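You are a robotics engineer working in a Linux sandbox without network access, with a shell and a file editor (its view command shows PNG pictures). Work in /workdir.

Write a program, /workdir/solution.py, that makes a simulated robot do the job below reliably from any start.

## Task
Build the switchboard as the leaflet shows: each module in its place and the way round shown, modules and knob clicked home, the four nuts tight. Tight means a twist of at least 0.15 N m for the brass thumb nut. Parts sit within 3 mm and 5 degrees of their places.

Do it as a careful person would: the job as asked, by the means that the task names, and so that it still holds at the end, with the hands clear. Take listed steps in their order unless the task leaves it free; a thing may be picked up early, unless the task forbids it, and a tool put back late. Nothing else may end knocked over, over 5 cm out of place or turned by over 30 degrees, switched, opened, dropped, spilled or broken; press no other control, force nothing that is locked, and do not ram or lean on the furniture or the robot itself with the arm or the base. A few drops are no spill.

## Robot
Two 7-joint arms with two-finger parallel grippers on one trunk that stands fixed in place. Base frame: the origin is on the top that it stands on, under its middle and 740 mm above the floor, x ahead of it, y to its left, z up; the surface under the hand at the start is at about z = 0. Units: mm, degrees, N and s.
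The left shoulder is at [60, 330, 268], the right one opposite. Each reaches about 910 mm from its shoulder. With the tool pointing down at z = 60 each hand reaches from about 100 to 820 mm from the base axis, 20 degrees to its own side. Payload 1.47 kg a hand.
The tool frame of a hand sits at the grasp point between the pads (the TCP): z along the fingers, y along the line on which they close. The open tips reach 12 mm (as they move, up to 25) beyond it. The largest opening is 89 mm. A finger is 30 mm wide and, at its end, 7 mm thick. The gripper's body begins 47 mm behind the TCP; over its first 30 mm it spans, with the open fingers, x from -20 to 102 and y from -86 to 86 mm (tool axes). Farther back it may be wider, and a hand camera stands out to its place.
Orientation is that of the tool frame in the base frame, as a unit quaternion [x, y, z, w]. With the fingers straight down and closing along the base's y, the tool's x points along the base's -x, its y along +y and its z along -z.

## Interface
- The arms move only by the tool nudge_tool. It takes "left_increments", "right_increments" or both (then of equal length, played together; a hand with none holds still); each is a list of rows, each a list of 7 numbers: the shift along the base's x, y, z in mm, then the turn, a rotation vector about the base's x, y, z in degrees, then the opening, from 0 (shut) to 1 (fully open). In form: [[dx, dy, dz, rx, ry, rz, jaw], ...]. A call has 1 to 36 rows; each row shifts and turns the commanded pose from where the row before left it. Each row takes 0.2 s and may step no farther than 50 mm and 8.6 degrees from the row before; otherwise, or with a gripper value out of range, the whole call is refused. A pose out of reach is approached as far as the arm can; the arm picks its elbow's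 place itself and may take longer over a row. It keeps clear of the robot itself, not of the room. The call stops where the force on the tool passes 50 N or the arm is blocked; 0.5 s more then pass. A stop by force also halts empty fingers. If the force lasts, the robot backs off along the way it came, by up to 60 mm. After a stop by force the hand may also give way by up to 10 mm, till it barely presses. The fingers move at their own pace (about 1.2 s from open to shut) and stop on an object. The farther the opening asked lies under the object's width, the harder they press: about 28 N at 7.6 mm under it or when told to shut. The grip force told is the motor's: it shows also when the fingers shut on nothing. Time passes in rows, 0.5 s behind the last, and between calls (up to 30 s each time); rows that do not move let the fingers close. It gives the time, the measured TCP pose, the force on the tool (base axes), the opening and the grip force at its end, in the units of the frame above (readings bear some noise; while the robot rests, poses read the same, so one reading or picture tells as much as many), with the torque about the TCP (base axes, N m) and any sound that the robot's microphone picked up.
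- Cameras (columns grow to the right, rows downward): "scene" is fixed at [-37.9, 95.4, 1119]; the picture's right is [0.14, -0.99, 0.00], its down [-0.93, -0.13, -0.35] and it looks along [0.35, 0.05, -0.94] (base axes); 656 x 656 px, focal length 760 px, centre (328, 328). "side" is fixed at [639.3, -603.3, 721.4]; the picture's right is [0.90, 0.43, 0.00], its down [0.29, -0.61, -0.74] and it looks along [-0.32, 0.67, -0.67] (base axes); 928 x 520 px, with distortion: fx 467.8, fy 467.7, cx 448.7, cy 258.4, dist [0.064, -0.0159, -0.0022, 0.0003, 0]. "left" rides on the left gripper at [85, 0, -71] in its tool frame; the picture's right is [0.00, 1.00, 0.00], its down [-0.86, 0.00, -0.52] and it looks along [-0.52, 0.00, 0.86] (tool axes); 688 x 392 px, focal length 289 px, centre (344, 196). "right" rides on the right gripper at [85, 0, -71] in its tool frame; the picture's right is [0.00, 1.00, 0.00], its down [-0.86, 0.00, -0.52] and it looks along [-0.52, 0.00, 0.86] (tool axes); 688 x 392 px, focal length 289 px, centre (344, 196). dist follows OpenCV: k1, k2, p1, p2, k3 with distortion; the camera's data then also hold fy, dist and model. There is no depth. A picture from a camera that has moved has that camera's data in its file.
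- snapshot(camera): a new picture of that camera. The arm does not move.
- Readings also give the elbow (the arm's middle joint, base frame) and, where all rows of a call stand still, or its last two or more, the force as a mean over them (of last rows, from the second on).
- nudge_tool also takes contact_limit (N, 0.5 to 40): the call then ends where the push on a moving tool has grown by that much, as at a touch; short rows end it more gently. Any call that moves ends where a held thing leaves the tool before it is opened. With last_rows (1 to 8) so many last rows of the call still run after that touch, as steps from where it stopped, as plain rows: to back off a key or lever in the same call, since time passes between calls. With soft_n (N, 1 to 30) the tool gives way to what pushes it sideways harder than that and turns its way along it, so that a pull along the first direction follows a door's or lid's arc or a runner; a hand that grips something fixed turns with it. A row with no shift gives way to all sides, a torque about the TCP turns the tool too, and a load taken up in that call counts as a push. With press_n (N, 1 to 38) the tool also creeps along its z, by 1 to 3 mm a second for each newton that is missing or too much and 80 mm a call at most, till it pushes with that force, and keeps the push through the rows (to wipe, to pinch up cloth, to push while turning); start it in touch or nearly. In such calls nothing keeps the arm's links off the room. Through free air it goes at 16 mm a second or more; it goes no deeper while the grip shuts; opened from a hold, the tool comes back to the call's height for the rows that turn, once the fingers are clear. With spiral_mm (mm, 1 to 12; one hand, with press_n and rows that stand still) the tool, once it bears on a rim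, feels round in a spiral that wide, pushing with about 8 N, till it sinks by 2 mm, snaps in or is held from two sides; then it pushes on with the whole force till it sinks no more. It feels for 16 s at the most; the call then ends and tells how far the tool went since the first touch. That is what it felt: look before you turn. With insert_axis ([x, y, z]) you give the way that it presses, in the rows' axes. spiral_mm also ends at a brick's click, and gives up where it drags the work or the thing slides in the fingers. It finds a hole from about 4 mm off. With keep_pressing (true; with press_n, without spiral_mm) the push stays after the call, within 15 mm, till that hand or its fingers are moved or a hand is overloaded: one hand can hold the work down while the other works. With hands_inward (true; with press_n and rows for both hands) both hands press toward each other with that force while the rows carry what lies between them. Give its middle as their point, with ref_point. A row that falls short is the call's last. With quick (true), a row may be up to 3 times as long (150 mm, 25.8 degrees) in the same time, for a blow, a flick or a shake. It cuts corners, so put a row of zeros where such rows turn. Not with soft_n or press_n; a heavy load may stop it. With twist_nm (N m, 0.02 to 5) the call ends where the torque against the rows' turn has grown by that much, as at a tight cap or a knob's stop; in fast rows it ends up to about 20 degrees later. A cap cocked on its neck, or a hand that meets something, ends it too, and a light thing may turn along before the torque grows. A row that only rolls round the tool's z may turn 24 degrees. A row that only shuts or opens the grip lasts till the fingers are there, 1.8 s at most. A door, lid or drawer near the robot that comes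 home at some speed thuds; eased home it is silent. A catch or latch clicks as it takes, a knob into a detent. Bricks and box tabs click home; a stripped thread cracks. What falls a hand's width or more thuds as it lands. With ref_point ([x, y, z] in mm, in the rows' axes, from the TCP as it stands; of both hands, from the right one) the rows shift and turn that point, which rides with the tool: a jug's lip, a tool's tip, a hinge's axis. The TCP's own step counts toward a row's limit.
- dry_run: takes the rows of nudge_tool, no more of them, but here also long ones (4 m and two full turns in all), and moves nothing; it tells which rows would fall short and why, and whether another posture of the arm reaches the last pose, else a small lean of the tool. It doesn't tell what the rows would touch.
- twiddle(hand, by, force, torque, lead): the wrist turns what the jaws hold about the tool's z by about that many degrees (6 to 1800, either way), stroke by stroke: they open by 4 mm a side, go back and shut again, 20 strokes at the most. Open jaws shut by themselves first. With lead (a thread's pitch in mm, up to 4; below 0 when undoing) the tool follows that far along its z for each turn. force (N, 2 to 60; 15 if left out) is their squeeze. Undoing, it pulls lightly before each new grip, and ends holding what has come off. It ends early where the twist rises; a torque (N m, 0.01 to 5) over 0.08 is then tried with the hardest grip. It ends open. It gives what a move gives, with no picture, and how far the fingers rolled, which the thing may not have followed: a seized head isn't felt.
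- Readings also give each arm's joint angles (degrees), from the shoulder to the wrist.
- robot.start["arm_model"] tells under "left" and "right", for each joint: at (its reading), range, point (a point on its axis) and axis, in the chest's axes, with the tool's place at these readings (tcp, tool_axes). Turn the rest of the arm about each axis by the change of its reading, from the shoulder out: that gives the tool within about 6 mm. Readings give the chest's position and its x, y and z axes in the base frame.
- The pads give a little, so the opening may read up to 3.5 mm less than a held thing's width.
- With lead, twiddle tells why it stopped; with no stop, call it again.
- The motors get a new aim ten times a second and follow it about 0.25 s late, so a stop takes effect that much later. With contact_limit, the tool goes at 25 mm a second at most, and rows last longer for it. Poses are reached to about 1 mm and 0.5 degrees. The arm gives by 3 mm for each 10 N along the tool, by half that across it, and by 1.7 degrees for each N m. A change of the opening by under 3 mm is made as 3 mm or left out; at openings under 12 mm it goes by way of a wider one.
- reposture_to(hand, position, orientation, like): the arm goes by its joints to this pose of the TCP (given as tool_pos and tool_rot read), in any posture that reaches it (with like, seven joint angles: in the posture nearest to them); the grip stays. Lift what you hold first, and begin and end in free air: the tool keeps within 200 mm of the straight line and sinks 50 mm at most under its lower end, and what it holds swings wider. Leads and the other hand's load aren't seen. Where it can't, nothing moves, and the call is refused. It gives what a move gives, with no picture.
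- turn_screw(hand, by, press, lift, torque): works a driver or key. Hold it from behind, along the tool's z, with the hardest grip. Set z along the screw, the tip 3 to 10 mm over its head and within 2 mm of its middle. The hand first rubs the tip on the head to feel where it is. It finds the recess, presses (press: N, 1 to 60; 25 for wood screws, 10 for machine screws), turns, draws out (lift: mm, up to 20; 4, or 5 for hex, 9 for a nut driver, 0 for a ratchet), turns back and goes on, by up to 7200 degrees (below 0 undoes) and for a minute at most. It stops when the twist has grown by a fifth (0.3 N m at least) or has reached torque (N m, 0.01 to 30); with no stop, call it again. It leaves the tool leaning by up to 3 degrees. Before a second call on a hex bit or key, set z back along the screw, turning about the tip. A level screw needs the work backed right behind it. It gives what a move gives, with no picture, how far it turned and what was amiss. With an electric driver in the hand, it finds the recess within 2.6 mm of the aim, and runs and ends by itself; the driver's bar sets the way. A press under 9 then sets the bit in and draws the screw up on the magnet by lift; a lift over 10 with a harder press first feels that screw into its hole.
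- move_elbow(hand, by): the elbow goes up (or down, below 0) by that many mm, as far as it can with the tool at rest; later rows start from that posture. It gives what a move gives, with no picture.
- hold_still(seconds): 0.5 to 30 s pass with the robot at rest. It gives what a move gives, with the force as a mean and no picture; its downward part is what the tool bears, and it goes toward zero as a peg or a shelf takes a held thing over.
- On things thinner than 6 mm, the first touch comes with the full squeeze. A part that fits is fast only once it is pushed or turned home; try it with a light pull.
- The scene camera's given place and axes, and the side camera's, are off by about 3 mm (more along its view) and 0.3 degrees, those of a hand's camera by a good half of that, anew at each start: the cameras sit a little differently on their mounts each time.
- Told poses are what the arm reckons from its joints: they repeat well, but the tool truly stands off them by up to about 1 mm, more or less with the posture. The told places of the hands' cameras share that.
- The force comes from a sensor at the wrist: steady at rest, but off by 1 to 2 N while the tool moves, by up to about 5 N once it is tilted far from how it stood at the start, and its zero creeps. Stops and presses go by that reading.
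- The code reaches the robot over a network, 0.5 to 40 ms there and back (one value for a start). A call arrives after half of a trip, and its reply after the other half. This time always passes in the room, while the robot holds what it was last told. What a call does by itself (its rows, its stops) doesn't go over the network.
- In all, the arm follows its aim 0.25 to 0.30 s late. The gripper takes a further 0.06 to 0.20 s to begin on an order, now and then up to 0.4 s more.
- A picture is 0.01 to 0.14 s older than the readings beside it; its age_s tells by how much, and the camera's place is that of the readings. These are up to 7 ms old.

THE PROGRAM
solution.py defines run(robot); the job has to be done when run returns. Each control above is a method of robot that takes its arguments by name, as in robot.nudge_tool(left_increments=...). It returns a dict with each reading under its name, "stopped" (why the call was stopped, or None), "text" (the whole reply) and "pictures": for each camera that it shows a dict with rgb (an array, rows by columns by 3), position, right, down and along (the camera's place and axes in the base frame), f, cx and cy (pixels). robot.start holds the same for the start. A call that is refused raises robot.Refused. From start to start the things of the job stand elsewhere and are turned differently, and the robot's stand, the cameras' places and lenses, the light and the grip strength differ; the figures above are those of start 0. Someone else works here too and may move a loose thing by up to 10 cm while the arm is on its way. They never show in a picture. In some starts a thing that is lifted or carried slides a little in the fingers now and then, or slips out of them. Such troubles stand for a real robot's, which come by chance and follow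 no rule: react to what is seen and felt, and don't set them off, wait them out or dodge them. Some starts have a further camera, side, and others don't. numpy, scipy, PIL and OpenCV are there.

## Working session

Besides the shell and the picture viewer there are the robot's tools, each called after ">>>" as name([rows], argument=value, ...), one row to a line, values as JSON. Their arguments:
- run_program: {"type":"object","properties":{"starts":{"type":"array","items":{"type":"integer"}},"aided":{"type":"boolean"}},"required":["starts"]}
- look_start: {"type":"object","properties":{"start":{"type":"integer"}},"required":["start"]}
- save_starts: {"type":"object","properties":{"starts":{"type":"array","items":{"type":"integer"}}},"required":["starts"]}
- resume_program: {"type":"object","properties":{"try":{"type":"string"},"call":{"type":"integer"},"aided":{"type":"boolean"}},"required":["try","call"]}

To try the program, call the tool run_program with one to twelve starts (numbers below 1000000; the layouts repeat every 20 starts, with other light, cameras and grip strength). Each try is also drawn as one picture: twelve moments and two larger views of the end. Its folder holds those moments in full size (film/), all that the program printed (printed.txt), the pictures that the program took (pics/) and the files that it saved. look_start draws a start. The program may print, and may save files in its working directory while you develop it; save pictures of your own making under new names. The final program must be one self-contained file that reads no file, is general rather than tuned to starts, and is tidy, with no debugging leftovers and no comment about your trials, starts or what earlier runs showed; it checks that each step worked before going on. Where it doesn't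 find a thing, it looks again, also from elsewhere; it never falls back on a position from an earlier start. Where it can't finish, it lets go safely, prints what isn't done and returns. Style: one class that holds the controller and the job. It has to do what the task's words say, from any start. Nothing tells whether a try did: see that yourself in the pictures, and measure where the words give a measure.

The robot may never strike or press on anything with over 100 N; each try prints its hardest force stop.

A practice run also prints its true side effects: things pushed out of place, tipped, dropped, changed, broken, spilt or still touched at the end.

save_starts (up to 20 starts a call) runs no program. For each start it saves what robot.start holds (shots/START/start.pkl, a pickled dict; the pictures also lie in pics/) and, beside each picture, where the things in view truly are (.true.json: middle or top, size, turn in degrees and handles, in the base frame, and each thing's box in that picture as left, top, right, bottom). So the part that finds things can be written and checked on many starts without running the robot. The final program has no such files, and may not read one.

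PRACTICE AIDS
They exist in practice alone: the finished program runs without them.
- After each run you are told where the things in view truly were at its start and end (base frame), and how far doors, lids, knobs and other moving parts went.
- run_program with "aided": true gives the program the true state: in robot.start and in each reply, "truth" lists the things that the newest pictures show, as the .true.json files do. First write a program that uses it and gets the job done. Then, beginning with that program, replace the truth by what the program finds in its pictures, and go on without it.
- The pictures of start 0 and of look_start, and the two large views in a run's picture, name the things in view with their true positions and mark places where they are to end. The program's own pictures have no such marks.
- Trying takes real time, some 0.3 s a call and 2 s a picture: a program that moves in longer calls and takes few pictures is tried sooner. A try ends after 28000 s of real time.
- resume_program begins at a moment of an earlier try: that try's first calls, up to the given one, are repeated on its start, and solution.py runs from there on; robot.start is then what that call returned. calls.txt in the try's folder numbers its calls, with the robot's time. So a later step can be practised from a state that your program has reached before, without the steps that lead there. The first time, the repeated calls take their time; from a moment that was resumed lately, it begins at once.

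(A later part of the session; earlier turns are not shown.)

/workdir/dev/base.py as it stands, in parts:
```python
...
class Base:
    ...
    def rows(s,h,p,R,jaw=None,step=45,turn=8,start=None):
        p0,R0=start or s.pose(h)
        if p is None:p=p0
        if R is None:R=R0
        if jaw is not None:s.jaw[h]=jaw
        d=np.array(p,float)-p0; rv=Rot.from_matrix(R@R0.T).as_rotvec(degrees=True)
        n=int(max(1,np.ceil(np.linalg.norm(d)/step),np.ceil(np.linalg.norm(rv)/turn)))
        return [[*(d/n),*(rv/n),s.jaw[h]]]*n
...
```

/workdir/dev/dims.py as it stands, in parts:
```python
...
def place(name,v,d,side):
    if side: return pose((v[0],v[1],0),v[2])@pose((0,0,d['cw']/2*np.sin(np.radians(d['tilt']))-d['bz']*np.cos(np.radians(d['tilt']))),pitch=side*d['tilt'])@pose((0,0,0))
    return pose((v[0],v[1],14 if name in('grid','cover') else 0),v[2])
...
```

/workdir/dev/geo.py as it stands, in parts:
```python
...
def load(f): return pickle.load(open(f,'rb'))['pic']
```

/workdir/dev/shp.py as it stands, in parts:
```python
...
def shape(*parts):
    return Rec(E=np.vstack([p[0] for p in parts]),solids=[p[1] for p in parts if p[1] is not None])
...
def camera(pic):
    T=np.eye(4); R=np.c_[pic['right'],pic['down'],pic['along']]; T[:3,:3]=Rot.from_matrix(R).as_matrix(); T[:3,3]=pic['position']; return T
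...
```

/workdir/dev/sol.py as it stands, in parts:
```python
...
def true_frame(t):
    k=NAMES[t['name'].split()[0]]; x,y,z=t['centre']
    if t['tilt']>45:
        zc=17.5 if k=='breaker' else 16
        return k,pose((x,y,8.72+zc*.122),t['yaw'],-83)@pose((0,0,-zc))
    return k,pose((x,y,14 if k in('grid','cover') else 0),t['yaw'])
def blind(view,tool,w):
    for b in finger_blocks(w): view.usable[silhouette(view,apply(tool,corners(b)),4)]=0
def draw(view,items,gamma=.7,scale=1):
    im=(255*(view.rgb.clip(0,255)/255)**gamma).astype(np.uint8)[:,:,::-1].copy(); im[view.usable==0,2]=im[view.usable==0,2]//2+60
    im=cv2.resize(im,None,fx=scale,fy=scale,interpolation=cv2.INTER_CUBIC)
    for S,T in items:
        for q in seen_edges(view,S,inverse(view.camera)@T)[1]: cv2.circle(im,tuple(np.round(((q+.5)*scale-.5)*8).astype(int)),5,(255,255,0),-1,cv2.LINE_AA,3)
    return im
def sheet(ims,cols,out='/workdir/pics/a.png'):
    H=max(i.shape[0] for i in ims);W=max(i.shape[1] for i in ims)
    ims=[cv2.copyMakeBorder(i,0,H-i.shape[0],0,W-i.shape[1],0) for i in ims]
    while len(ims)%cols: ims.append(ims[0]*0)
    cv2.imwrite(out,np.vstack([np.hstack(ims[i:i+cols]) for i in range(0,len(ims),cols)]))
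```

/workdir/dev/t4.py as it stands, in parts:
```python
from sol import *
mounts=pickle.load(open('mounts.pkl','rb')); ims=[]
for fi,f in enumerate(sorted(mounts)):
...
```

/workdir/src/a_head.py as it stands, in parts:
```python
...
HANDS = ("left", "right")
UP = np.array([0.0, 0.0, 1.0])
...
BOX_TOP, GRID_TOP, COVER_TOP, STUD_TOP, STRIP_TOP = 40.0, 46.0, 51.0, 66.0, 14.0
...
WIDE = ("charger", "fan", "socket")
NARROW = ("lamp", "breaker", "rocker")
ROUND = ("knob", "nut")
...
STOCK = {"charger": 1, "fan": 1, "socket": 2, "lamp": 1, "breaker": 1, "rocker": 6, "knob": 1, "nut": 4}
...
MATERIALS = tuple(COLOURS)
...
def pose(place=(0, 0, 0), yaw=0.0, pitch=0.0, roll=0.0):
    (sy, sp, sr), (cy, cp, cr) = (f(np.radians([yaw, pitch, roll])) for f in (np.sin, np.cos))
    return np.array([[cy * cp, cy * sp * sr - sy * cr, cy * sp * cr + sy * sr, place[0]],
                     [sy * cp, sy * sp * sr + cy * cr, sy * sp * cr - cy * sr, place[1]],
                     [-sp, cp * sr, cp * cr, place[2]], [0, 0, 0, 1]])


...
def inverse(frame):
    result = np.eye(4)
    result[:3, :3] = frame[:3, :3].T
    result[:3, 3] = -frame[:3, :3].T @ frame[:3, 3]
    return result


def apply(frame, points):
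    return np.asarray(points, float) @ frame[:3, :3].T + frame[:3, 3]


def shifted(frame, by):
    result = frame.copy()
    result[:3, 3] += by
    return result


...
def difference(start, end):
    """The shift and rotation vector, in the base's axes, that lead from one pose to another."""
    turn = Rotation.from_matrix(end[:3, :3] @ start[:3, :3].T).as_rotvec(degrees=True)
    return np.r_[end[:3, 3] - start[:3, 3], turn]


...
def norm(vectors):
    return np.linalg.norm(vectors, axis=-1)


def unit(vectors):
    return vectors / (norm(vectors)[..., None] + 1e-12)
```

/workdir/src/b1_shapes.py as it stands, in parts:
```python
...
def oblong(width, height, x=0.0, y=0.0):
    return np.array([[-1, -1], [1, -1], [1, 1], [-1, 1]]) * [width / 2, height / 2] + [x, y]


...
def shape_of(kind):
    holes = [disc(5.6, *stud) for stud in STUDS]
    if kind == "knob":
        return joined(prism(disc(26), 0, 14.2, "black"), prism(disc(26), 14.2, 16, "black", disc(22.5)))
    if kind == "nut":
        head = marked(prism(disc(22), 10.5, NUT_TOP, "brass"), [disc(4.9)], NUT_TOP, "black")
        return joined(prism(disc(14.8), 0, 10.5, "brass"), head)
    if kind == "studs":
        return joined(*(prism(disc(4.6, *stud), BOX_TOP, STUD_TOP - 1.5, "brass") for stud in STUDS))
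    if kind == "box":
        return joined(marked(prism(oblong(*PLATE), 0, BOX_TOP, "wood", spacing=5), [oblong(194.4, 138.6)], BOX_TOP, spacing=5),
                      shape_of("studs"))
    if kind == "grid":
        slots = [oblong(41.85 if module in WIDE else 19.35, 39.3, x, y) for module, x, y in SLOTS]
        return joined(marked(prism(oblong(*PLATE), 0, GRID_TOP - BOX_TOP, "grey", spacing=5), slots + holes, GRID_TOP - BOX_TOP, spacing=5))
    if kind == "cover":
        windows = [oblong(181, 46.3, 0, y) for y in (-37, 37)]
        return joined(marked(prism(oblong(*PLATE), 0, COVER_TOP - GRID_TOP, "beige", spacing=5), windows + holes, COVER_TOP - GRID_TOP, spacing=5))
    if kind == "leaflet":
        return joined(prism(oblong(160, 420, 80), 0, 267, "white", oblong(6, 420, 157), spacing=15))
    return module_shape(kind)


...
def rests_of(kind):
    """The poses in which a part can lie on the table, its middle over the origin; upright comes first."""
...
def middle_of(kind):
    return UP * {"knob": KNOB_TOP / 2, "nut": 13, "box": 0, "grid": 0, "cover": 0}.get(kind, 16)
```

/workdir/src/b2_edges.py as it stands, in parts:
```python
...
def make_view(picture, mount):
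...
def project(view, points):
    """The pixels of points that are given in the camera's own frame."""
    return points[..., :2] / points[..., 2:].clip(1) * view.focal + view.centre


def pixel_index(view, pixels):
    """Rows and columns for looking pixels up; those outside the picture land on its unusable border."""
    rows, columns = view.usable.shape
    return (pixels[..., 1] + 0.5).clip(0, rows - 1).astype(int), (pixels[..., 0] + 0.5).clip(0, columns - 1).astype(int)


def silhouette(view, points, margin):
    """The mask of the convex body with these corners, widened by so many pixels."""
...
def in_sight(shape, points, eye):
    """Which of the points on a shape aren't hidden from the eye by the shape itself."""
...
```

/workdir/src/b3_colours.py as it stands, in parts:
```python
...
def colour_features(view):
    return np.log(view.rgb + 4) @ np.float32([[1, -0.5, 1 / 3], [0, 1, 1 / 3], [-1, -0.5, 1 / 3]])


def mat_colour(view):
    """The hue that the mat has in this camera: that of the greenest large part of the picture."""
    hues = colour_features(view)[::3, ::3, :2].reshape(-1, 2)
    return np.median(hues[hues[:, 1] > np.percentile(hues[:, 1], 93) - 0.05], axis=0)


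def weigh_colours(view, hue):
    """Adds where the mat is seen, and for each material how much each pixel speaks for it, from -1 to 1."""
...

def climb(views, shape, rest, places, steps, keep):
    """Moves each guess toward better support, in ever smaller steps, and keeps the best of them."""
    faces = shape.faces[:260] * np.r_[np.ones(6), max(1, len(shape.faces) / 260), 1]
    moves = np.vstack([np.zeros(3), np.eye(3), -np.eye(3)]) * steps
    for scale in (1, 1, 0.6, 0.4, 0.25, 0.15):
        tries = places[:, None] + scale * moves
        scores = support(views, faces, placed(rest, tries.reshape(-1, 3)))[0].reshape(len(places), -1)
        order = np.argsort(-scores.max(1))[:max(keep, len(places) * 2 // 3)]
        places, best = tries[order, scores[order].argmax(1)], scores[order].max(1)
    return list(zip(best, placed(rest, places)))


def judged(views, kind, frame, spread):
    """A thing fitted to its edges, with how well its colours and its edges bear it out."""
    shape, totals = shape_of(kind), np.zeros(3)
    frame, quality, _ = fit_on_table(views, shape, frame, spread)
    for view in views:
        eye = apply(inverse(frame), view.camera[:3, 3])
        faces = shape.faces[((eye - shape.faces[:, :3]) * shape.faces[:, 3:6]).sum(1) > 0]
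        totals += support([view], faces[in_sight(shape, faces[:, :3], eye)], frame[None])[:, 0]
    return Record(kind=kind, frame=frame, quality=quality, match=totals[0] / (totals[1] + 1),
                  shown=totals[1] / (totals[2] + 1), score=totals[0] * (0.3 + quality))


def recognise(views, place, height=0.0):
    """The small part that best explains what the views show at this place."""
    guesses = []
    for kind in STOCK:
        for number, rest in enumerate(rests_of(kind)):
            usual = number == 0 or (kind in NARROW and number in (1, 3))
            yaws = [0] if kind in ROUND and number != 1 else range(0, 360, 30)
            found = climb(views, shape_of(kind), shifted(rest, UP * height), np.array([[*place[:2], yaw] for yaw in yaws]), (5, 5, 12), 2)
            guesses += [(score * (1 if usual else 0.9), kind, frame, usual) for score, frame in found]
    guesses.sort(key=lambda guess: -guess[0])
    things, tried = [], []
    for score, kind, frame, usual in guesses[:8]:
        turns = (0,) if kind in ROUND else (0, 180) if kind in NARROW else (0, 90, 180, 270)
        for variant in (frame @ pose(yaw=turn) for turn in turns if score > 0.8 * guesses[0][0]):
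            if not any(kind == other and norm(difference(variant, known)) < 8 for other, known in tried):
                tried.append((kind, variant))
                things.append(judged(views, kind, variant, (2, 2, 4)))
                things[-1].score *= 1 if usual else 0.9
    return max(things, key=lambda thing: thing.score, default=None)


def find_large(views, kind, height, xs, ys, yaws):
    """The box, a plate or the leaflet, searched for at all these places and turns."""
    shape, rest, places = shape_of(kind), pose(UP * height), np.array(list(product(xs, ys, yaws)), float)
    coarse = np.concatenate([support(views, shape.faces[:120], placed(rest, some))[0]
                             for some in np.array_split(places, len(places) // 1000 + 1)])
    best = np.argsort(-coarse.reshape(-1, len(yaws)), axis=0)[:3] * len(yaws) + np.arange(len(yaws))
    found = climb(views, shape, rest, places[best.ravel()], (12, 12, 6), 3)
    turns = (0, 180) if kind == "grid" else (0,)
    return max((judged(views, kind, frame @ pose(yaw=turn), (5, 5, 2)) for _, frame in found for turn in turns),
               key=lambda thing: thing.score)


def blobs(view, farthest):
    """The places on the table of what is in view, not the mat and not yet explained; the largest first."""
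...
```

View /workdir/pics/a.png

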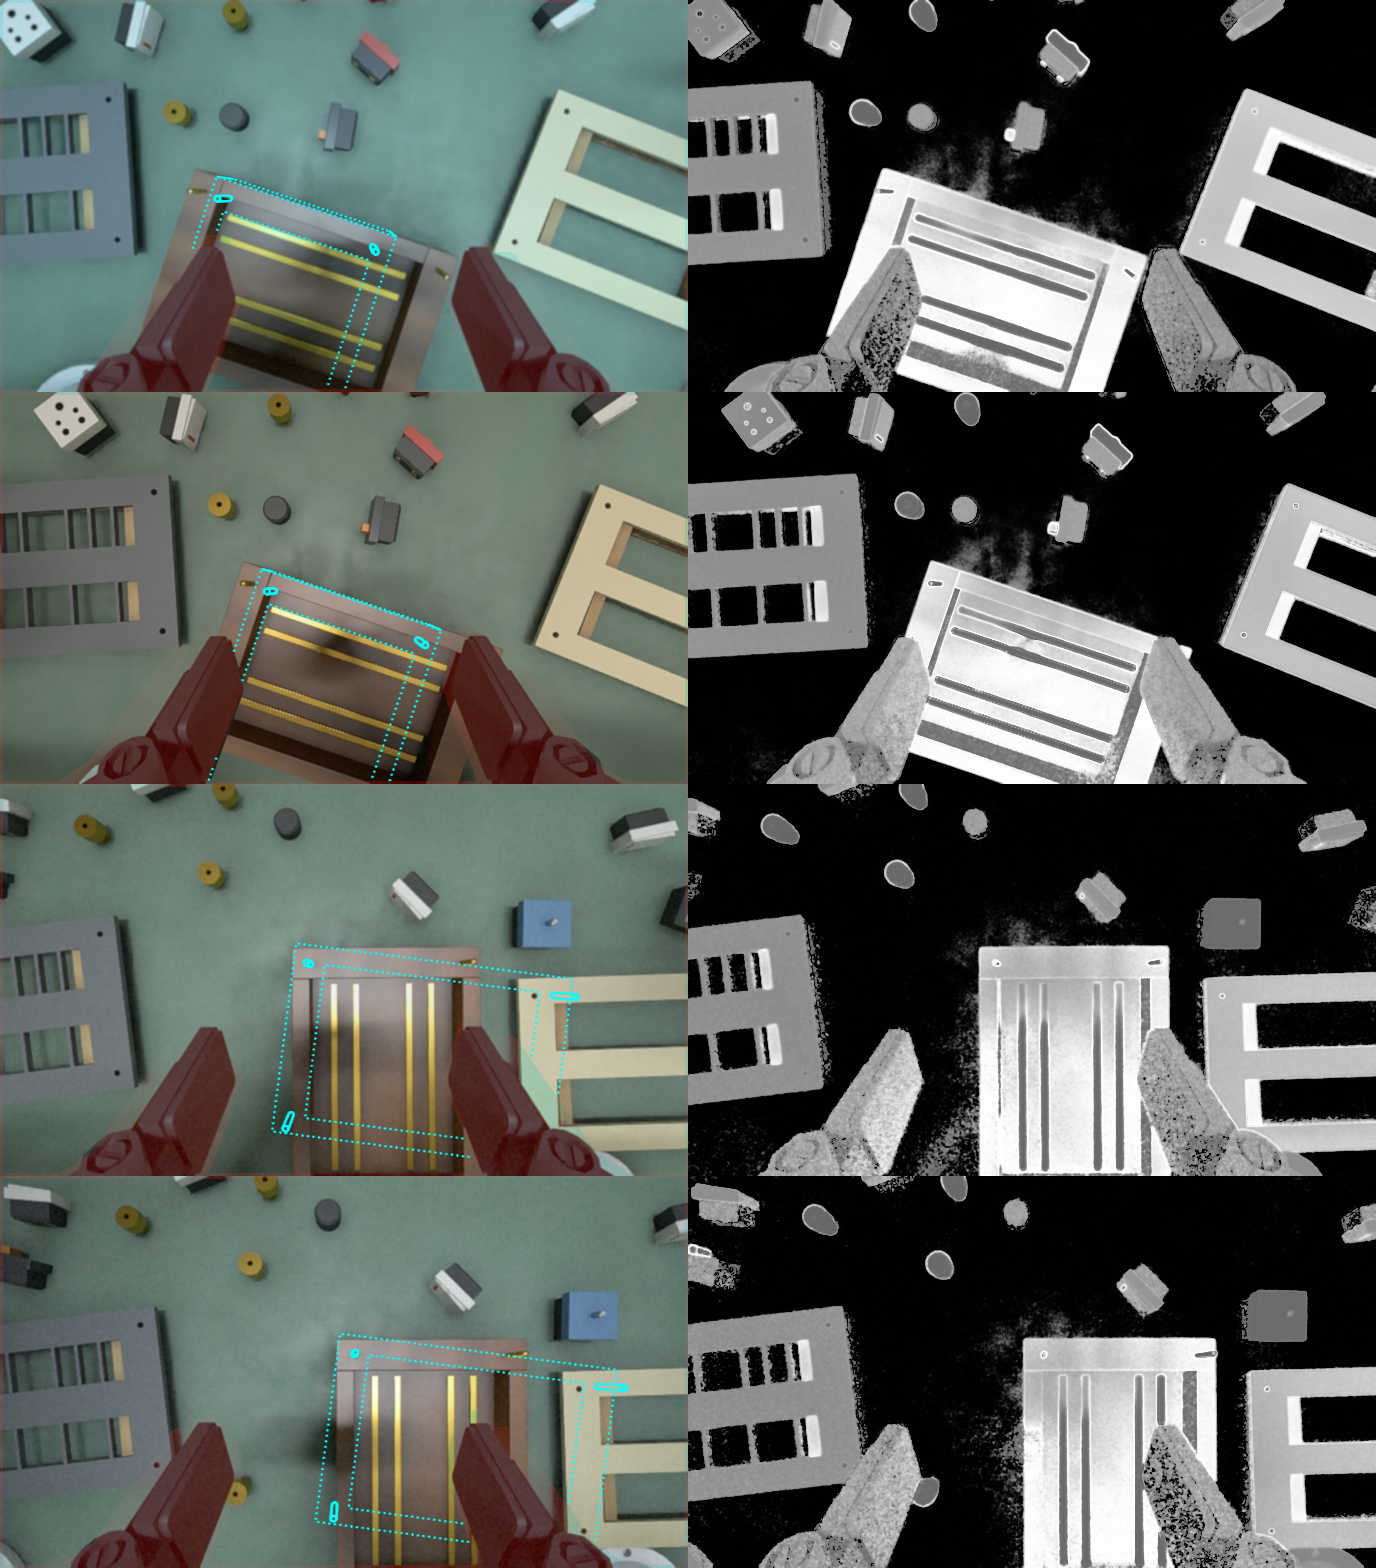

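```bash
cd /workdir && python3 - <<'E'
p='src/b1_shapes.py'; s=open(p).read()
s=s.replace('''[oblong(194.4, 138.6)], BOX_TOP, spacing=5),''','''[oblong(194.4, 138.6)], BOX_TOP, "wood", spacing=5),''')
open(p,'w').write(s)
p='src/b3_colours.py'; s=open(p).read()
s=s.replace('''def climb(views, shape, rest, places, steps, keep):''','''def climb(views, shape, rest, places, steps, keep, samples):''')
s=s.replace('''    faces = shape.faces[:260] * np.r_[np.ones(6), max(1, len(shape.faces) / 260), 1]''','''    faces = shape.faces[:samples] * np.r_[np.ones(6), max(1, len(shape.faces) / samples), 1]''')
s=s.replace("for scale in (1, 1, 0.6, 0.4, 0.25, 0.15):","for scale in (1, 1, 1, 0.6, 0.6, 0.4, 0.25, 0.15):")
s=s.replace("(5, 5, 12), 2)","(5, 5, 12), 2, 260)").replace("(12, 12, 6), 3)","(12, 12, 6), 3, 1500)")
open(p,'w').write(s)
E
cd dev; time python3 t4.py | cut -c1-13,48-220
```

```text
006_start21 tf [566. 244.] 0.3 m0.71 q0.44 | box [ 0.3 -1.4  0.2] m0.65 q0.43 cover [ 0.7 -3.2  0.2] m0.94 q0.55 grid [ 0.9 -0.9 -0. ] m0.94 q0.62  0.8 4.0
006_start24 tf [567. -84.] 1.1 m0.72 q0.45 | box [0.5 0.9 0.7] m0.65 q0.36 cover [ 2.6  0.4 -0.4] m0.93 q0.61 grid [-0.6  0.9  0.4] m0.91 q0.47  0.6 3.7
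007_start110 af [567. 152.] -0.9 m0.70 q0.66 | box [-1.6 -1.  -0.1] m0.64 q0.47 cover [0.  0.2 0.1] m0.96 q0.59 grid [-1.9 -3.5  0.3] m0.89 q0.45  0.6 3.5
007_start13 tf [568. 222.] 0.4 m0.72 q0.61 | box [ 0.8  2.1 -0.5] m0.67 q0.44 cover [ 1.3  1.9 -0.2] m0.94 q0.58 grid [ 0.6  0.6 -0.2] m0.90 q0.39  0.6 3.3
007_start2 ta [572. 183.] 1.7 m0.69 q0.63 | box [-1.4 -1.9 -0.3] m0.64 q0.50 cover [-0.5 -0.9  0.5] m0.96 q0.74 grid [-1.  -1.1 -0.2] m0.89 q0.57  0.6 3.4
007_start29 tf [566.  37.] -0.8 m0.69 q0.49 | box [-2.6 -1.5 -0.3] m0.62 q0.44 cover [-3.1 -4.9 -0.5] m0.96 q0.57 grid [-1.8 -1.9  0.2] m0.92 q0.54  0.6 3.6
007_start3 ta [570. -60.] -0.6 m0.68 q0.62 | box [0.3 0.9 0.8] m0.66 q0.44 cover [-0.  -0.5  0.1] m0.94 q0.72 grid [0.4 0.5 0.4] m0.90 q0.53  0.6 3.5
007_start37 tf [571. 231.] 0.7 m0.71 q0.62 | box [-1.7  3.1 -0.4] m0.61 q0.36 cover [-0.4  1.4 -0.1] m0.93 q0.61 grid [-0.1 -0.   0.4] m0.83 q0.31  0.6 3.4
007_start47 tf [570. 127.] -2.8 m0.71 q0.50 | box [ 1.  -0.7  0.2] m0.65 q0.38 cover [ 1.5 -2.2 -0.1] m0.93 q0.40 grid [0.7 1.5 0.4] m0.88 q0.39  0.6 3.3
007_start55 tf [570. 208.] -0.2 m0.72 q0.71 | box [-0.1 -0.1 -0.2] m0.62 q0.35 cover [ 0.2  0.2 -0.2] m0.89 q0.61 grid [-1.6 -1.9  0.8] m0.85 q0.51  0.6 3.2
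007_start72 tf [563. 219.] 1.6 m0.68 q0.65 | box [-0.  -0.5  0.6] m0.59 q0.35 cover [-0.8  0.2 -0.8] m0.90 q0.61 grid [-2.2 -2.7  0.1] m0.87 q0.39  0.6 3.3
007_start99 tf [ 569. -111.] -0.2 m0.69 q0.65 | box [-0.9  0.3  0.3] m0.63 q0.49 cover [-1.   1.8 -0.4] m0.94 q0.54 grid [-0.6  0.1  0.5] m0.91 q0.44  0.6 3.3
real	0m49.536s
user	1m2.380s
sys	0m1.045s
```

```bash
cd /workdir/dev && cat > t6.py <<'E'
from sol import *
mounts=pickle.load(open('mounts.pkl','rb')); ims=[]; from collections import Counter
stat=Counter(); rows=[]
for fi,f in enumerate(sorted(mounts)[:int(sys.argv[1])]):
    d=pickle.load(open(f,'rb')); things=[true_frame(t) for t in d['truth']]; t0=time.time()
    hue={h:mat_colour(make_view(d['start'][h],np.eye(4))) for h in HANDS}
    yc=np.mean([T[1,3] for k,T in things if k in('grid','cover')])
    for vi,v in enumerate(d['views']):
        if v['tag']=='cal': continue
        w=make_view(v['pic'],mounts[f][v['hand']]); blind(w,v['tool'],89); weigh_colours(w,hue[v['hand']])
        for k,T in things:
            if k in('box','grid','cover'): w.open[silhouette(w,apply(T,shape_of(k).corners),6)]=0
        for p in blobs(w,450 if v['tag']=='survey' else 230):
            near=min(things,key=lambda t:norm(apply(t[1],middle_of(t[0]))[:2]-p[:2])); dist=norm(apply(near[1],middle_of(near[0]))[:2]-p[:2])
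            if dist>25 and (p[0]>545 or p[0]<200 or abs(p[1]-yc)>520): continue
            if v['tag']=='survey' and np.random.rand()>.35: continue
            t1=time.time(); r=recognise([w],p); dt=time.time()-t1
            if r is None: continue
            if dist>25: res='nut' if r.kind=='nut' and r.frame[2,2]>.9 else 'other'; e=np.zeros(6)
            else:
                k,T=near; sy=(0,180) if k in('lamp','fan','charger') else range(0,360,3) if k=='knob' else (0,)
                e=min((difference(T@pose(yaw=a),r.frame) for a in sy),key=lambda e:norm(e[3:]))
                res='kind' if r.kind!=k else 'turn' if norm(e[3:])>15 else 'ok'
            stat[v['tag'],res,r.shown>.9]+=1
            rows.append((v['tag'],res,near[0],r.kind,r.match,r.quality,r.shown,norm(e[:2]),norm(e[3:]),dt))
            if res not in('ok','nut') and r.shown>.9:
                c=project(w,apply(inverse(w.camera),p)).round().astype(int); im=draw(w,[(shape_of(r.kind),r.frame)],scale=2)[max(0,2*c[1]-100):2*c[1]+100,max(0,2*c[0]-100):2*c[0]+100].copy()
                cv2.putText(im,f'{res} {near[0]}>{r.kind}',(2,12),0,.45,(255,255,255)); cv2.putText(im,f'm{r.match:.2f} q{r.quality:.2f} {fi}.{vi}',(2,26),0,.45,(255,255,255)); ims.append(im)
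print(sorted(stat.items())); pickle.dump(rows,open('t6.pkl','wb'))
for tag in('survey','hover'):
  for k in STOCK:
    E=np.array([r[4:] for r in rows if r[0]==tag and r[1] in('ok','nut') and r[3]==k and r[6]>.9])
    if len(E): print(tag,k,len(E),'match',np.percentile(E[:,0],[0,50]),'q',np.percentile(E[:,1],[0,50]),'err',E[:,3:5].max(0),'t',E[:,5].mean().round(2))
if ims: sheet(ims[:42],7)
E
time python3 t6.py 6
```

```text
[(('hover', 'kind', np.False_), 4), (('hover', 'kind', np.True_), 1), (('hover', 'nut', np.False_), 2), (('hover', 'nut', np.True_), 14), (('hover', 'ok', np.False_), 4), (('hover', 'ok', np.True_), 57), (('hover', 'other', np.False_), 9), (('hover', 'other', np.True_), 9), (('hover', 'turn', np.False_), 3), (('hover', 'turn', np.True_), 7), (('survey', 'kind', np.False_), 5), (('survey', 'nut', np.False_), 3), (('survey', 'nut', np.True_), 27), (('survey', 'ok', np.False_), 18), (('survey', 'ok', np.True_), 52), (('survey', 'other', np.False_), 3), (('survey', 'other', np.True_), 1), (('survey', 'turn', np.False_), 5), (('survey', 'turn', np.True_), 14)]
survey charger 4 match [0.2  0.74] q [0.38 0.78] err [18.88  0.49] t 0.4
survey fan 3 match [0.75 0.77] q [0.7  0.72] err [2.63 0.28] t 0.23
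survey socket 4 match [0.77 0.88] q [0.72 0.75] err [1.84 0.41] t 0.22
survey lamp 6 match [0.63 0.76] q [0.65 0.71] err [2.04 1.19] t 0.19
survey breaker 2 match [0.44 0.57] q [0.34 0.54] err [1.37 0.77] t 0.41
survey rocker 27 match [0.61 0.77] q [0.5  0.66] err [2.95 1.33] t 0.3
survey knob 6 match [0.36 0.59] q [0.71 0.75] err [2.47 1.48] t 0.21
survey nut 27 match [0.66 0.82] q [0.48 0.69] err [0. 0.] t 0.18
hover charger 1 match [0.74 0.74] q [0.54 0.54] err [3.64 0.18] t 0.6
hover fan 9 match [0.56 0.79] q [0.44 0.59] err [1.91 0.44] t 0.23
hover socket 7 match [0.69 0.79] q [0.35 0.62] err [3.74 0.74] t 0.31
hover lamp 10 match [0.52 0.71] q [0.49 0.62] err [2.08 1.12] t 0.2
hover breaker 4 match [0.25 0.43] q [0.65 0.68] err [2.02 0.9 ] t 0.29
hover rocker 25 match [0.49 0.71] q [0.46 0.67] err [2.02 0.96] t 0.23
hover knob 1 match [0.78 0.78] q [0.76 0.76] err [0.81 0.31] t 0.27
hover nut 14 match [0.6  0.76] q [0.6  0.68] err [0. 0.] t 0.18
real	1m9.234s
user	1m39.482s
sys	0m0.300s
```

View /workdir/pics/a.png

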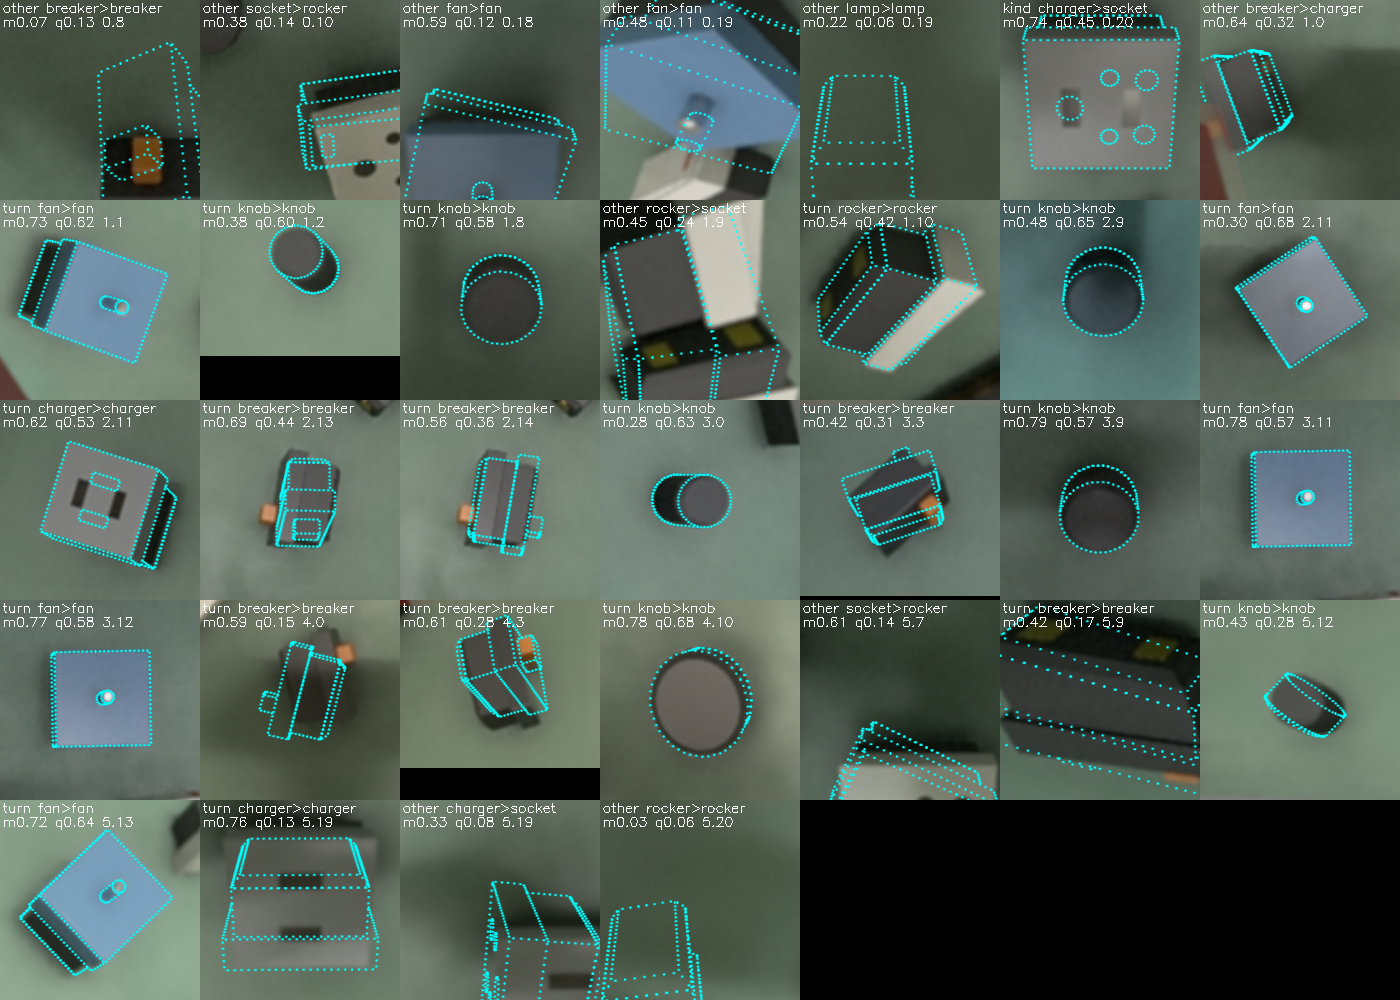

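```bash
cd /workdir && python3 - <<'E'
p='src/b3_colours.py'; s=open(p).read()
a=s.index('def recognise('); b=s.index('def find_large(')
s=s[:a]+'''def variants(kind, frame):
    """The poses that look much like this one: turned about the part's own z, or end for end on the table."""
    if kind in ROUND:
        return [frame]
    middle = apply(frame, middle_of(kind))
    ways = [frame] if abs(frame[2, 2]) > 0.9 else [frame, pose(middle, 180) @ pose(-middle) @ frame]
    return [way @ pose(yaw=turn) for way in ways for turn in range(0, 360, 90 if kind in WIDE and len(ways) == 1 else 180)]


def is_usual(kind, frame):
    """Whether the part stands upright or, being narrow, lies on its side."""
    return frame[2, 2] > 0.9 or (kind in NARROW and abs(frame[2, 0]) > 0.9)


def recognise(views, place, height=0.0):
    """The small part that best explains what the views show at this place."""
    guesses = []
    for kind in STOCK:
        for rest in rests_of(kind):
            yaws = [0] if kind in ROUND and abs(rest[2, 2]) > 0.9 else range(0, 360, 30)
            places = np.array([[*place[:2], yaw] for yaw in yaws])
            score, frame = climb(views, shape_of(kind), shifted(rest, UP * height), places, (5, 5, 12), 1, 260)[0]
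            guesses.append((score * (1 if is_usual(kind, rest) else 0.75), kind, frame))
    guesses.sort(key=lambda guess: -guess[0])
    things, tried = [], []
    for score, kind, frame in guesses[:7]:
        for variant in variants(kind, frame) if score > 0.6 * guesses[0][0] else ():
            if not any(kind == other and norm(difference(variant, known)) < 8 for other, known in tried):
                tried.append((kind, variant))
                things.append(judged(views, kind, variant, (2.5, 2.5, 5)))
    return things


'''+s[b:]
s=s.replace("score=totals[0] * (0.3 + quality))","score=totals[0] * (0.3 + quality), support=totals[0])")
open(p,'w').write(s)
E
cd dev; cat > t7.py <<'E'
from sol import *
from multiprocessing import Pool
mounts=pickle.load(open('mounts.pkl','rb'))
def one(fi):
    f=sorted(mounts)[fi]; rows=[]
    d=pickle.load(open(f,'rb')); things=[true_frame(t) for t in d['truth']]
    hue={h:mat_colour(make_view(d['start'][h],np.eye(4))) for h in HANDS}
    for vi,v in enumerate(d['views']):
        if v['tag']=='cal': continue
        w=make_view(v['pic'],mounts[f][v['hand']]); blind(w,v['tool'],89); weigh_colours(w,hue[v['hand']])
        for k,T in things:
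            if k in('box','grid','cover'): w.open[silhouette(w,apply(T,shape_of(k).corners),6)]=0
        B=blobs(w,450 if v['tag']=='survey' else 230)
        for k,T in things:
            if k not in STOCK or not B: continue
            m=apply(T,middle_of(k)); p=min(B,key=lambda p:norm(p[:2]-m[:2]))
            if norm(p[:2]-m[:2])>25 or (k=='rocker' and v['tag']=='survey' and (vi+fi)%3): continue
            tr=judged([w],k,T,(2,2,3))
            if tr.shown<.85: continue
            c=[]
            for r in recognise([w],p):
                sy=(0,180) if k in('lamp','fan','charger') else range(0,360,3) if k=='knob' else (0,)
                e=min((difference(T@pose(yaw=a),r.frame) for a in sy),key=lambda e:norm(e[3:]))
                c.append((r.kind==k and norm(e[3:])<8 and norm(e[:2])<6,r.kind,is_usual(r.kind,r.frame),r.support,r.match,r.quality,r.shown,r.frame))
            rows.append((fi,vi,v['tag'],k,tr,c,norm(m-w.camera[:3,3])))
    return rows
if __name__=='__main__':
    cv2.setNumThreads(1)
    pickle.dump(sum(Pool(2).map(one,range(12)),[]),open('t7.pkl','wb'))
E
export OMP_NUM_THREADS=1 OPENBLAS_NUM_THREADS=1; time python3 t7.py; cat > t8.py <<'E'
from sol import *
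from collections import Counter
R=pickle.load(open('t7.pkl','rb')); print(len(R),'no truth among candidates',Counter((r[2],r[3]) for r in R if not any(c[0] for c in r[5])),np.mean([len(r[5]) for r in R]))
for a,pw,pr in((.3,1,.9),(0,1,.8),(0,1,.7),(0,1.5,.7),(0,2,.7),(0,2,.5),(0,3,.5)):
    sc=lambda c:c[3]*(a+c[5])**pw*(1 if c[2] else pr)
    print(a,pw,pr,dict(Counter((r[2][0],r[3]) for r in R if r[5] and not max(r[5],key=sc)[0])))
for r in R:
    if r[3]=='fan':
        g=[c for c in r[5] if c[0]]; b=[c for c in r[5] if not c[0] and c[1]=='fan' and c[2]]
        if g and b: print(r[2][0],round(r[6]),np.round([max(c[5] for c in g)/max(c[5] for c in b),max(c[3] for c in g)/max(c[3] for c in b)],2),end=' | ')
E
python3 t8.py
```

```text
455 no truth among candidates Counter({('survey', 'charger'): 11, ('survey', 'socket'): 7, ('survey', 'knob'): 5, ('survey', 'breaker'): 4, ('hover', 'charger'): 2, ('hover', 'breaker'): 1, ('survey', 'fan'): 1, ('hover', 'socket'): 1}) 13.534065934065934
0.3 1 0.9 {('s', 'knob'): 5, ('h', 'charger'): 3, ('s', 'socket'): 7, ('s', 'breaker'): 5, ('h', 'knob'): 2, ('h', 'rocker'): 2, ('s', 'charger'): 11, ('s', 'fan'): 8, ('h', 'breaker'): 1, ('s', 'rocker'): 1, ('h', 'socket'): 1}
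0 1 0.8 {('s', 'knob'): 5, ('h', 'charger'): 3, ('s', 'socket'): 7, ('s', 'fan'): 9, ('s', 'breaker'): 5, ('h', 'knob'): 2, ('h', 'rocker'): 2, ('s', 'charger'): 11, ('h', 'breaker'): 1, ('s', 'rocker'): 1, ('h', 'socket'): 1}
0 1 0.7 {('s', 'knob'): 5, ('h', 'charger'): 3, ('s', 'socket'): 7, ('s', 'fan'): 9, ('s', 'breaker'): 5, ('h', 'rocker'): 2, ('s', 'charger'): 11, ('h', 'breaker'): 1, ('s', 'rocker'): 1, ('h', 'socket'): 1, ('h', 'knob'): 1}
0 1.5 0.7 {('s', 'knob'): 5, ('h', 'charger'): 3, ('s', 'socket'): 7, ('s', 'fan'): 9, ('s', 'breaker'): 5, ('h', 'knob'): 2, ('h', 'rocker'): 2, ('s', 'charger'): 11, ('h', 'breaker'): 1, ('s', 'rocker'): 1, ('h', 'socket'): 1}
0 2 0.7 {('s', 'knob'): 5, ('h', 'charger'): 3, ('s', 'socket'): 7, ('s', 'fan'): 9, ('s', 'breaker'): 5, ('h', 'knob'): 2, ('h', 'rocker'): 2, ('s', 'charger'): 11, ('h', 'breaker'): 1, ('s', 'rocker'): 1, ('h', 'socket'): 1}
0 2 0.5 {('s', 'knob'): 5, ('h', 'charger'): 3, ('s', 'socket'): 7, ('s', 'fan'): 9, ('s', 'breaker'): 5, ('h', 'rocker'): 2, ('s', 'charger'): 11, ('h', 'breaker'): 1, ('s', 'rocker'): 1, ('h', 'socket'): 1, ('h', 'knob'): 1}
0 3 0.5 {('s', 'knob'): 5, ('h', 'charger'): 3, ('s', 'socket'): 7, ('s', 'fan'): 9, ('s', 'breaker'): 5, ('h', 'knob'): 2, ('h', 'rocker'): 2, ('s', 'charger'): 11, ('h', 'breaker'): 1, ('s', 'rocker'): 1, ('h', 'socket'): 1}
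s 365 [1.12 1.  ] | s 366 [1.1 1. ] | s 303 [1.12 1.  ] | h 188 [1.06 1.  ] | s 361 [0.99 1.01] | s 339 [1.3  1.02] | s 379 [1.09 1.01] | s 356 [1.18 1.03] | s 308 [1.29 0.99] | h 188 [1.41 1.  ] | h 184 [1.11 1.  ] | s 294 [0.92 0.91] | h 193 [1.38 1.02] | s 344 [1.11 1.  ] | s 394 [1.36 1.02] | s 293 [0.95 0.97] | s 293 [0.94 0.96] | h 190 [1.3  1.01] | h 132 [1.1  0.98] | s 287 [1.01 1.  ] | s 325 [1.38 0.98] | h 189 [1.43 1.  ] | s 360 [1.22 1.02] | s 343 [0.99 1.  ] | s 343 [0.98 0.99] | s 377 [1.14 1.02] | s 362 [0.96 1.01] | s 362 [0.97 1.01] | h 190 [1.11 0.99] | h 179 [1.36 1.  ] | s 428 [1.52 1.01] | s 406 [1.27 1.01] | s 298 [1.32 1.06] | h 190 [1.25 1.01] | h 186 [1.41 0.99] | s 364 [1.22 1.02] | s 370 [1.25 1.02] | s 302 [1.38 1.  ] | s 302 [1.4 1. ] | h 190 [1.38 1.01] | h 210 [1.33 1.01] | s 293 [1.01 1.  ] | s 422 [1.46 1.  ] | s 321 [1.29 1.  ] | h 194 [1.4  1.02] | h 146 [1.49 1.06] | s 367 [1.34 1.01] | s 366 [1.23 1.03] | s 306 [1.39 0.99] | s 306 [1.37 0.99] | h 190 [1.25 0.99] | s 347 [1.08 0.99] | h 191 [1.36 0.99] | s 415 [1.43 1.  ] | s 348 [1.07 1.03] | s 348 [1.07 1.03] | s 368 [1.33 1.  ] | s 332 [1.34 1.02] | h 189 [1.38 0.99] | 
real	1m34.977s
user	3m1.934s
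sys	0m0.728s
```

```bash
cd /workdir/dev; cat > t9.py <<'E'
from sol import *
R=pickle.load(open('t7.pkl','rb')); mounts=pickle.load(open('mounts.pkl','rb')); ims=[]; last=None
sc=lambda c:c[3]*c[5]*(1 if c[2] else .6)
for fi,vi,tag,k,tr,C,rng in R:
    if C and max(C,key=sc)[0] or (k=='fan' and tag=='survey'): continue
    f=sorted(mounts)[fi]
    if f!=last: d=pickle.load(open(f,'rb')); last=f; hue={h:mat_colour(make_view(d['start'][h],np.eye(4))) for h in HANDS}
    v=d['views'][vi]; w=make_view(v['pic'],mounts[f][v['hand']]); blind(w,v['tool'],89); weigh_colours(w,hue[v['hand']])
    b=max(C,key=sc); c=project(w,apply(inverse(w.camera)@tr.frame,(0,0,14))).round().astype(int); s=2 if tag=='survey' else 1
    crop=lambda im:im[max(0,s*c[1]-70):s*c[1]+70,max(0,s*c[0]-70):s*c[0]+70].copy()
    im=crop(draw(w,[(shape_of(b[1]),b[7])],scale=s)); cv2.putText(im,f'{k}>{b[1]} {fi}.{vi}',(2,10),0,.35,(255,255,255)); cv2.putText(im,f'm{b[4]:.2f} q{b[5]:.2f}|{tr.match:.2f} {tr.quality:.2f}',(2,22),0,.35,(255,255,255))
    ev=w.evidence[MATERIALS.index({'charger':'grey','socket':'white','rocker':'white'}.get(k,'black'))]
    ims+=[im,crop(cv2.resize(cv2.cvtColor((ev*127+128).astype(np.uint8),cv2.COLOR_GRAY2BGR),None,fx=s,fy=s))]
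sheet(ims[:80],10)
E
python3 t9.py
```

```text
(no output)
```

View /workdir/pics/a.png

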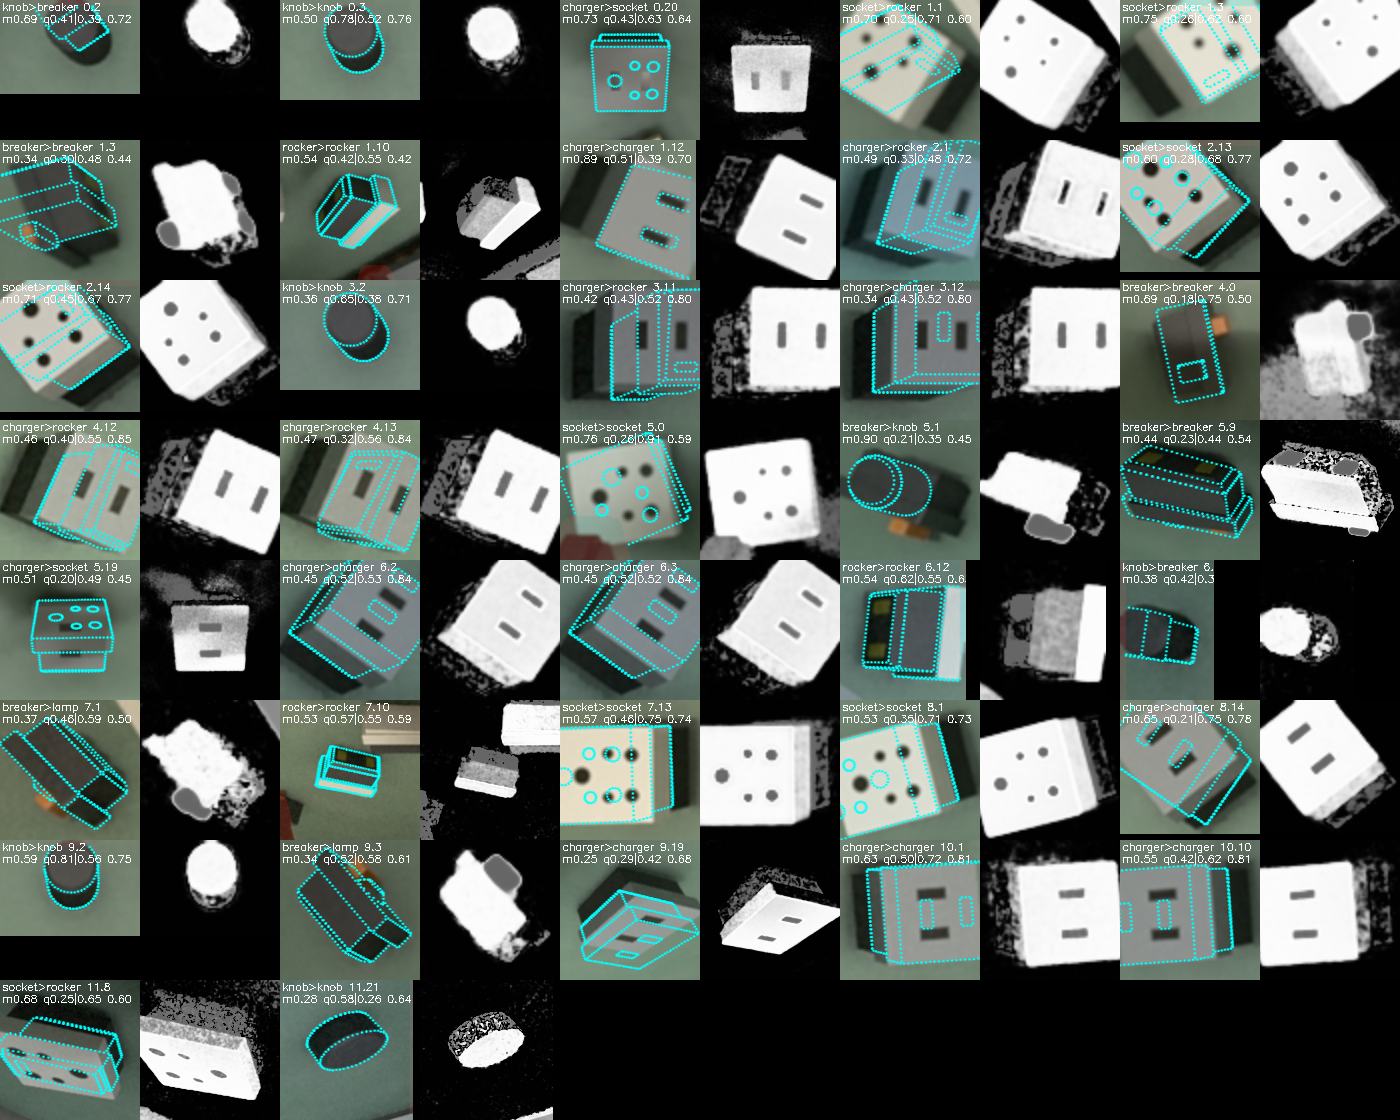

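```bash
cd /workdir/dev; cat > t10.py <<'E'
from sol import *
R=pickle.load(open('t7.pkl','rb')); mounts=pickle.load(open('mounts.pkl','rb')); last=None; A=[];B=[]; lv=None
for fi,vi,tag,k,tr,C,rng in R:
    f=sorted(mounts)[fi]
    if f!=last: d=pickle.load(open(f,'rb')); last=f; hue={h:mat_colour(make_view(d['start'][h],np.eye(4))) for h in HANDS}; things=[true_frame(t) for t in d['truth']]
    if lv!=(fi,vi):
        lv=(fi,vi); v=d['views'][vi]; w=make_view(v['pic'],mounts[f][v['hand']]); blind(w,v['tool'],89)
        F=colour_features(w)-np.float32([*hue[v['hand']],0]); mat=1/(1+np.square(F[...,:2]/np.float32([.11,.07])).sum(2)**3)
        so=lambda x:cv2.resize(cv2.GaussianBlur(cv2.resize(x,None,fx=1/8,fy=1/8,interpolation=cv2.INTER_AREA),(0,0),4),x.shape[::-1])
        W=mat*w.usable+np.float32(1e-4); F[...,2]-=so(W*F[...,2])/so(W)
        occ=np.zeros(w.usable.shape,bool)
        for kk,T in things: occ|=silhouette(w,apply(T,shape_of(kk).corners),5)
    S=shape_of(k); eye=apply(inverse(tr.frame),w.camera[:3,3]); fa=S.faces; fa=fa[((unit(eye-fa[:,:3])*fa[:,3:6]).sum(1)>.25)&(fa[:,7]==0)]; fa=fa[in_sight(S,fa[:,:3],eye)]
    ix=pixel_index(w,project(w,apply(inverse(w.camera)@tr.frame,fa[:,:3]))); ok=(w.usable[ix]>0)
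    A.append(np.c_[F[ix][ok],mat[ix][ok]])
    P=apply(tr.frame,S.corners); ringm=silhouette(w,P,14)&~silhouette(w,P,1)&(w.usable>0)&~(occ&~silhouette(w,P,5))
    B.append(np.c_[F[ringm],mat[ringm]][::5])
A=np.vstack(A);B=np.vstack(B)
print('black share taken as mat',(A[:,3]>.5).mean(),' its brightness',np.percentile(A[A[:,3]>.5,2],[5,25,50,75,90,95]))
print('ring brightness',np.percentile(B[:,2],[.1,.5,1,2,5,10,50]),'foreign',(B[:,3]<.5).mean())
for lo,hi in((-3,-1.3),(-1.3,-1),(-1,-.8),(-.8,-.6),(-.6,-.4),(-.4,0),(0,1)):
    a=A[(A[:,2]>lo)&(A[:,2]<hi)];b=B[(B[:,2]>lo)&(B[:,2]<hi)]
    print(lo,hi,'black',round(len(a)/len(A),3),a[:,:2].mean(0),a[:,:2].std(0),'ring',round(len(b)/len(B),3),b[:,:2].mean(0),b[:,:2].std(0))
E
python3 t10.py
```

```text
black share taken as mat 0.2213340545521932  its brightness [-1.79 -1.52 -1.22 -0.82 -0.49 -0.38]
ring brightness [-1.47 -0.99 -0.78 -0.59 -0.36 -0.2   0.01] foreign 0.03109213440647083
-3 -1.3 black 0.244 [0.08 0.02] [0.16 0.07] ring 0.002 [0.36 0.14] [0.5  0.18]
-1.3 -1 black 0.122 [ 0.09 -0.02] [0.2  0.07] ring 0.003 [0.23 0.11] [0.39 0.14]
-1 -0.8 black 0.083 [ 0.1  -0.06] [0.21 0.09] ring 0.005 [0.1  0.05] [0.14 0.07]
-0.8 -0.6 black 0.147 [ 0.07 -0.12] [0.14 0.07] ring 0.01 [0.06 0.03] [0.06 0.05]
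-0.6 -0.4 black 0.208 [ 0.06 -0.15] [0.1  0.06] ring 0.023 [0.05 0.01] [0.05 0.04]
-0.4 0 black 0.167 [ 0.07 -0.16] [0.12 0.06] ring 0.386 [ 0.01 -0.01] [0.04 0.02]
0 1 black 0.028 [ 0.09 -0.16] [0.07 0.02] ring 0.572 [-0.   -0.01] [0.02 0.02]
```

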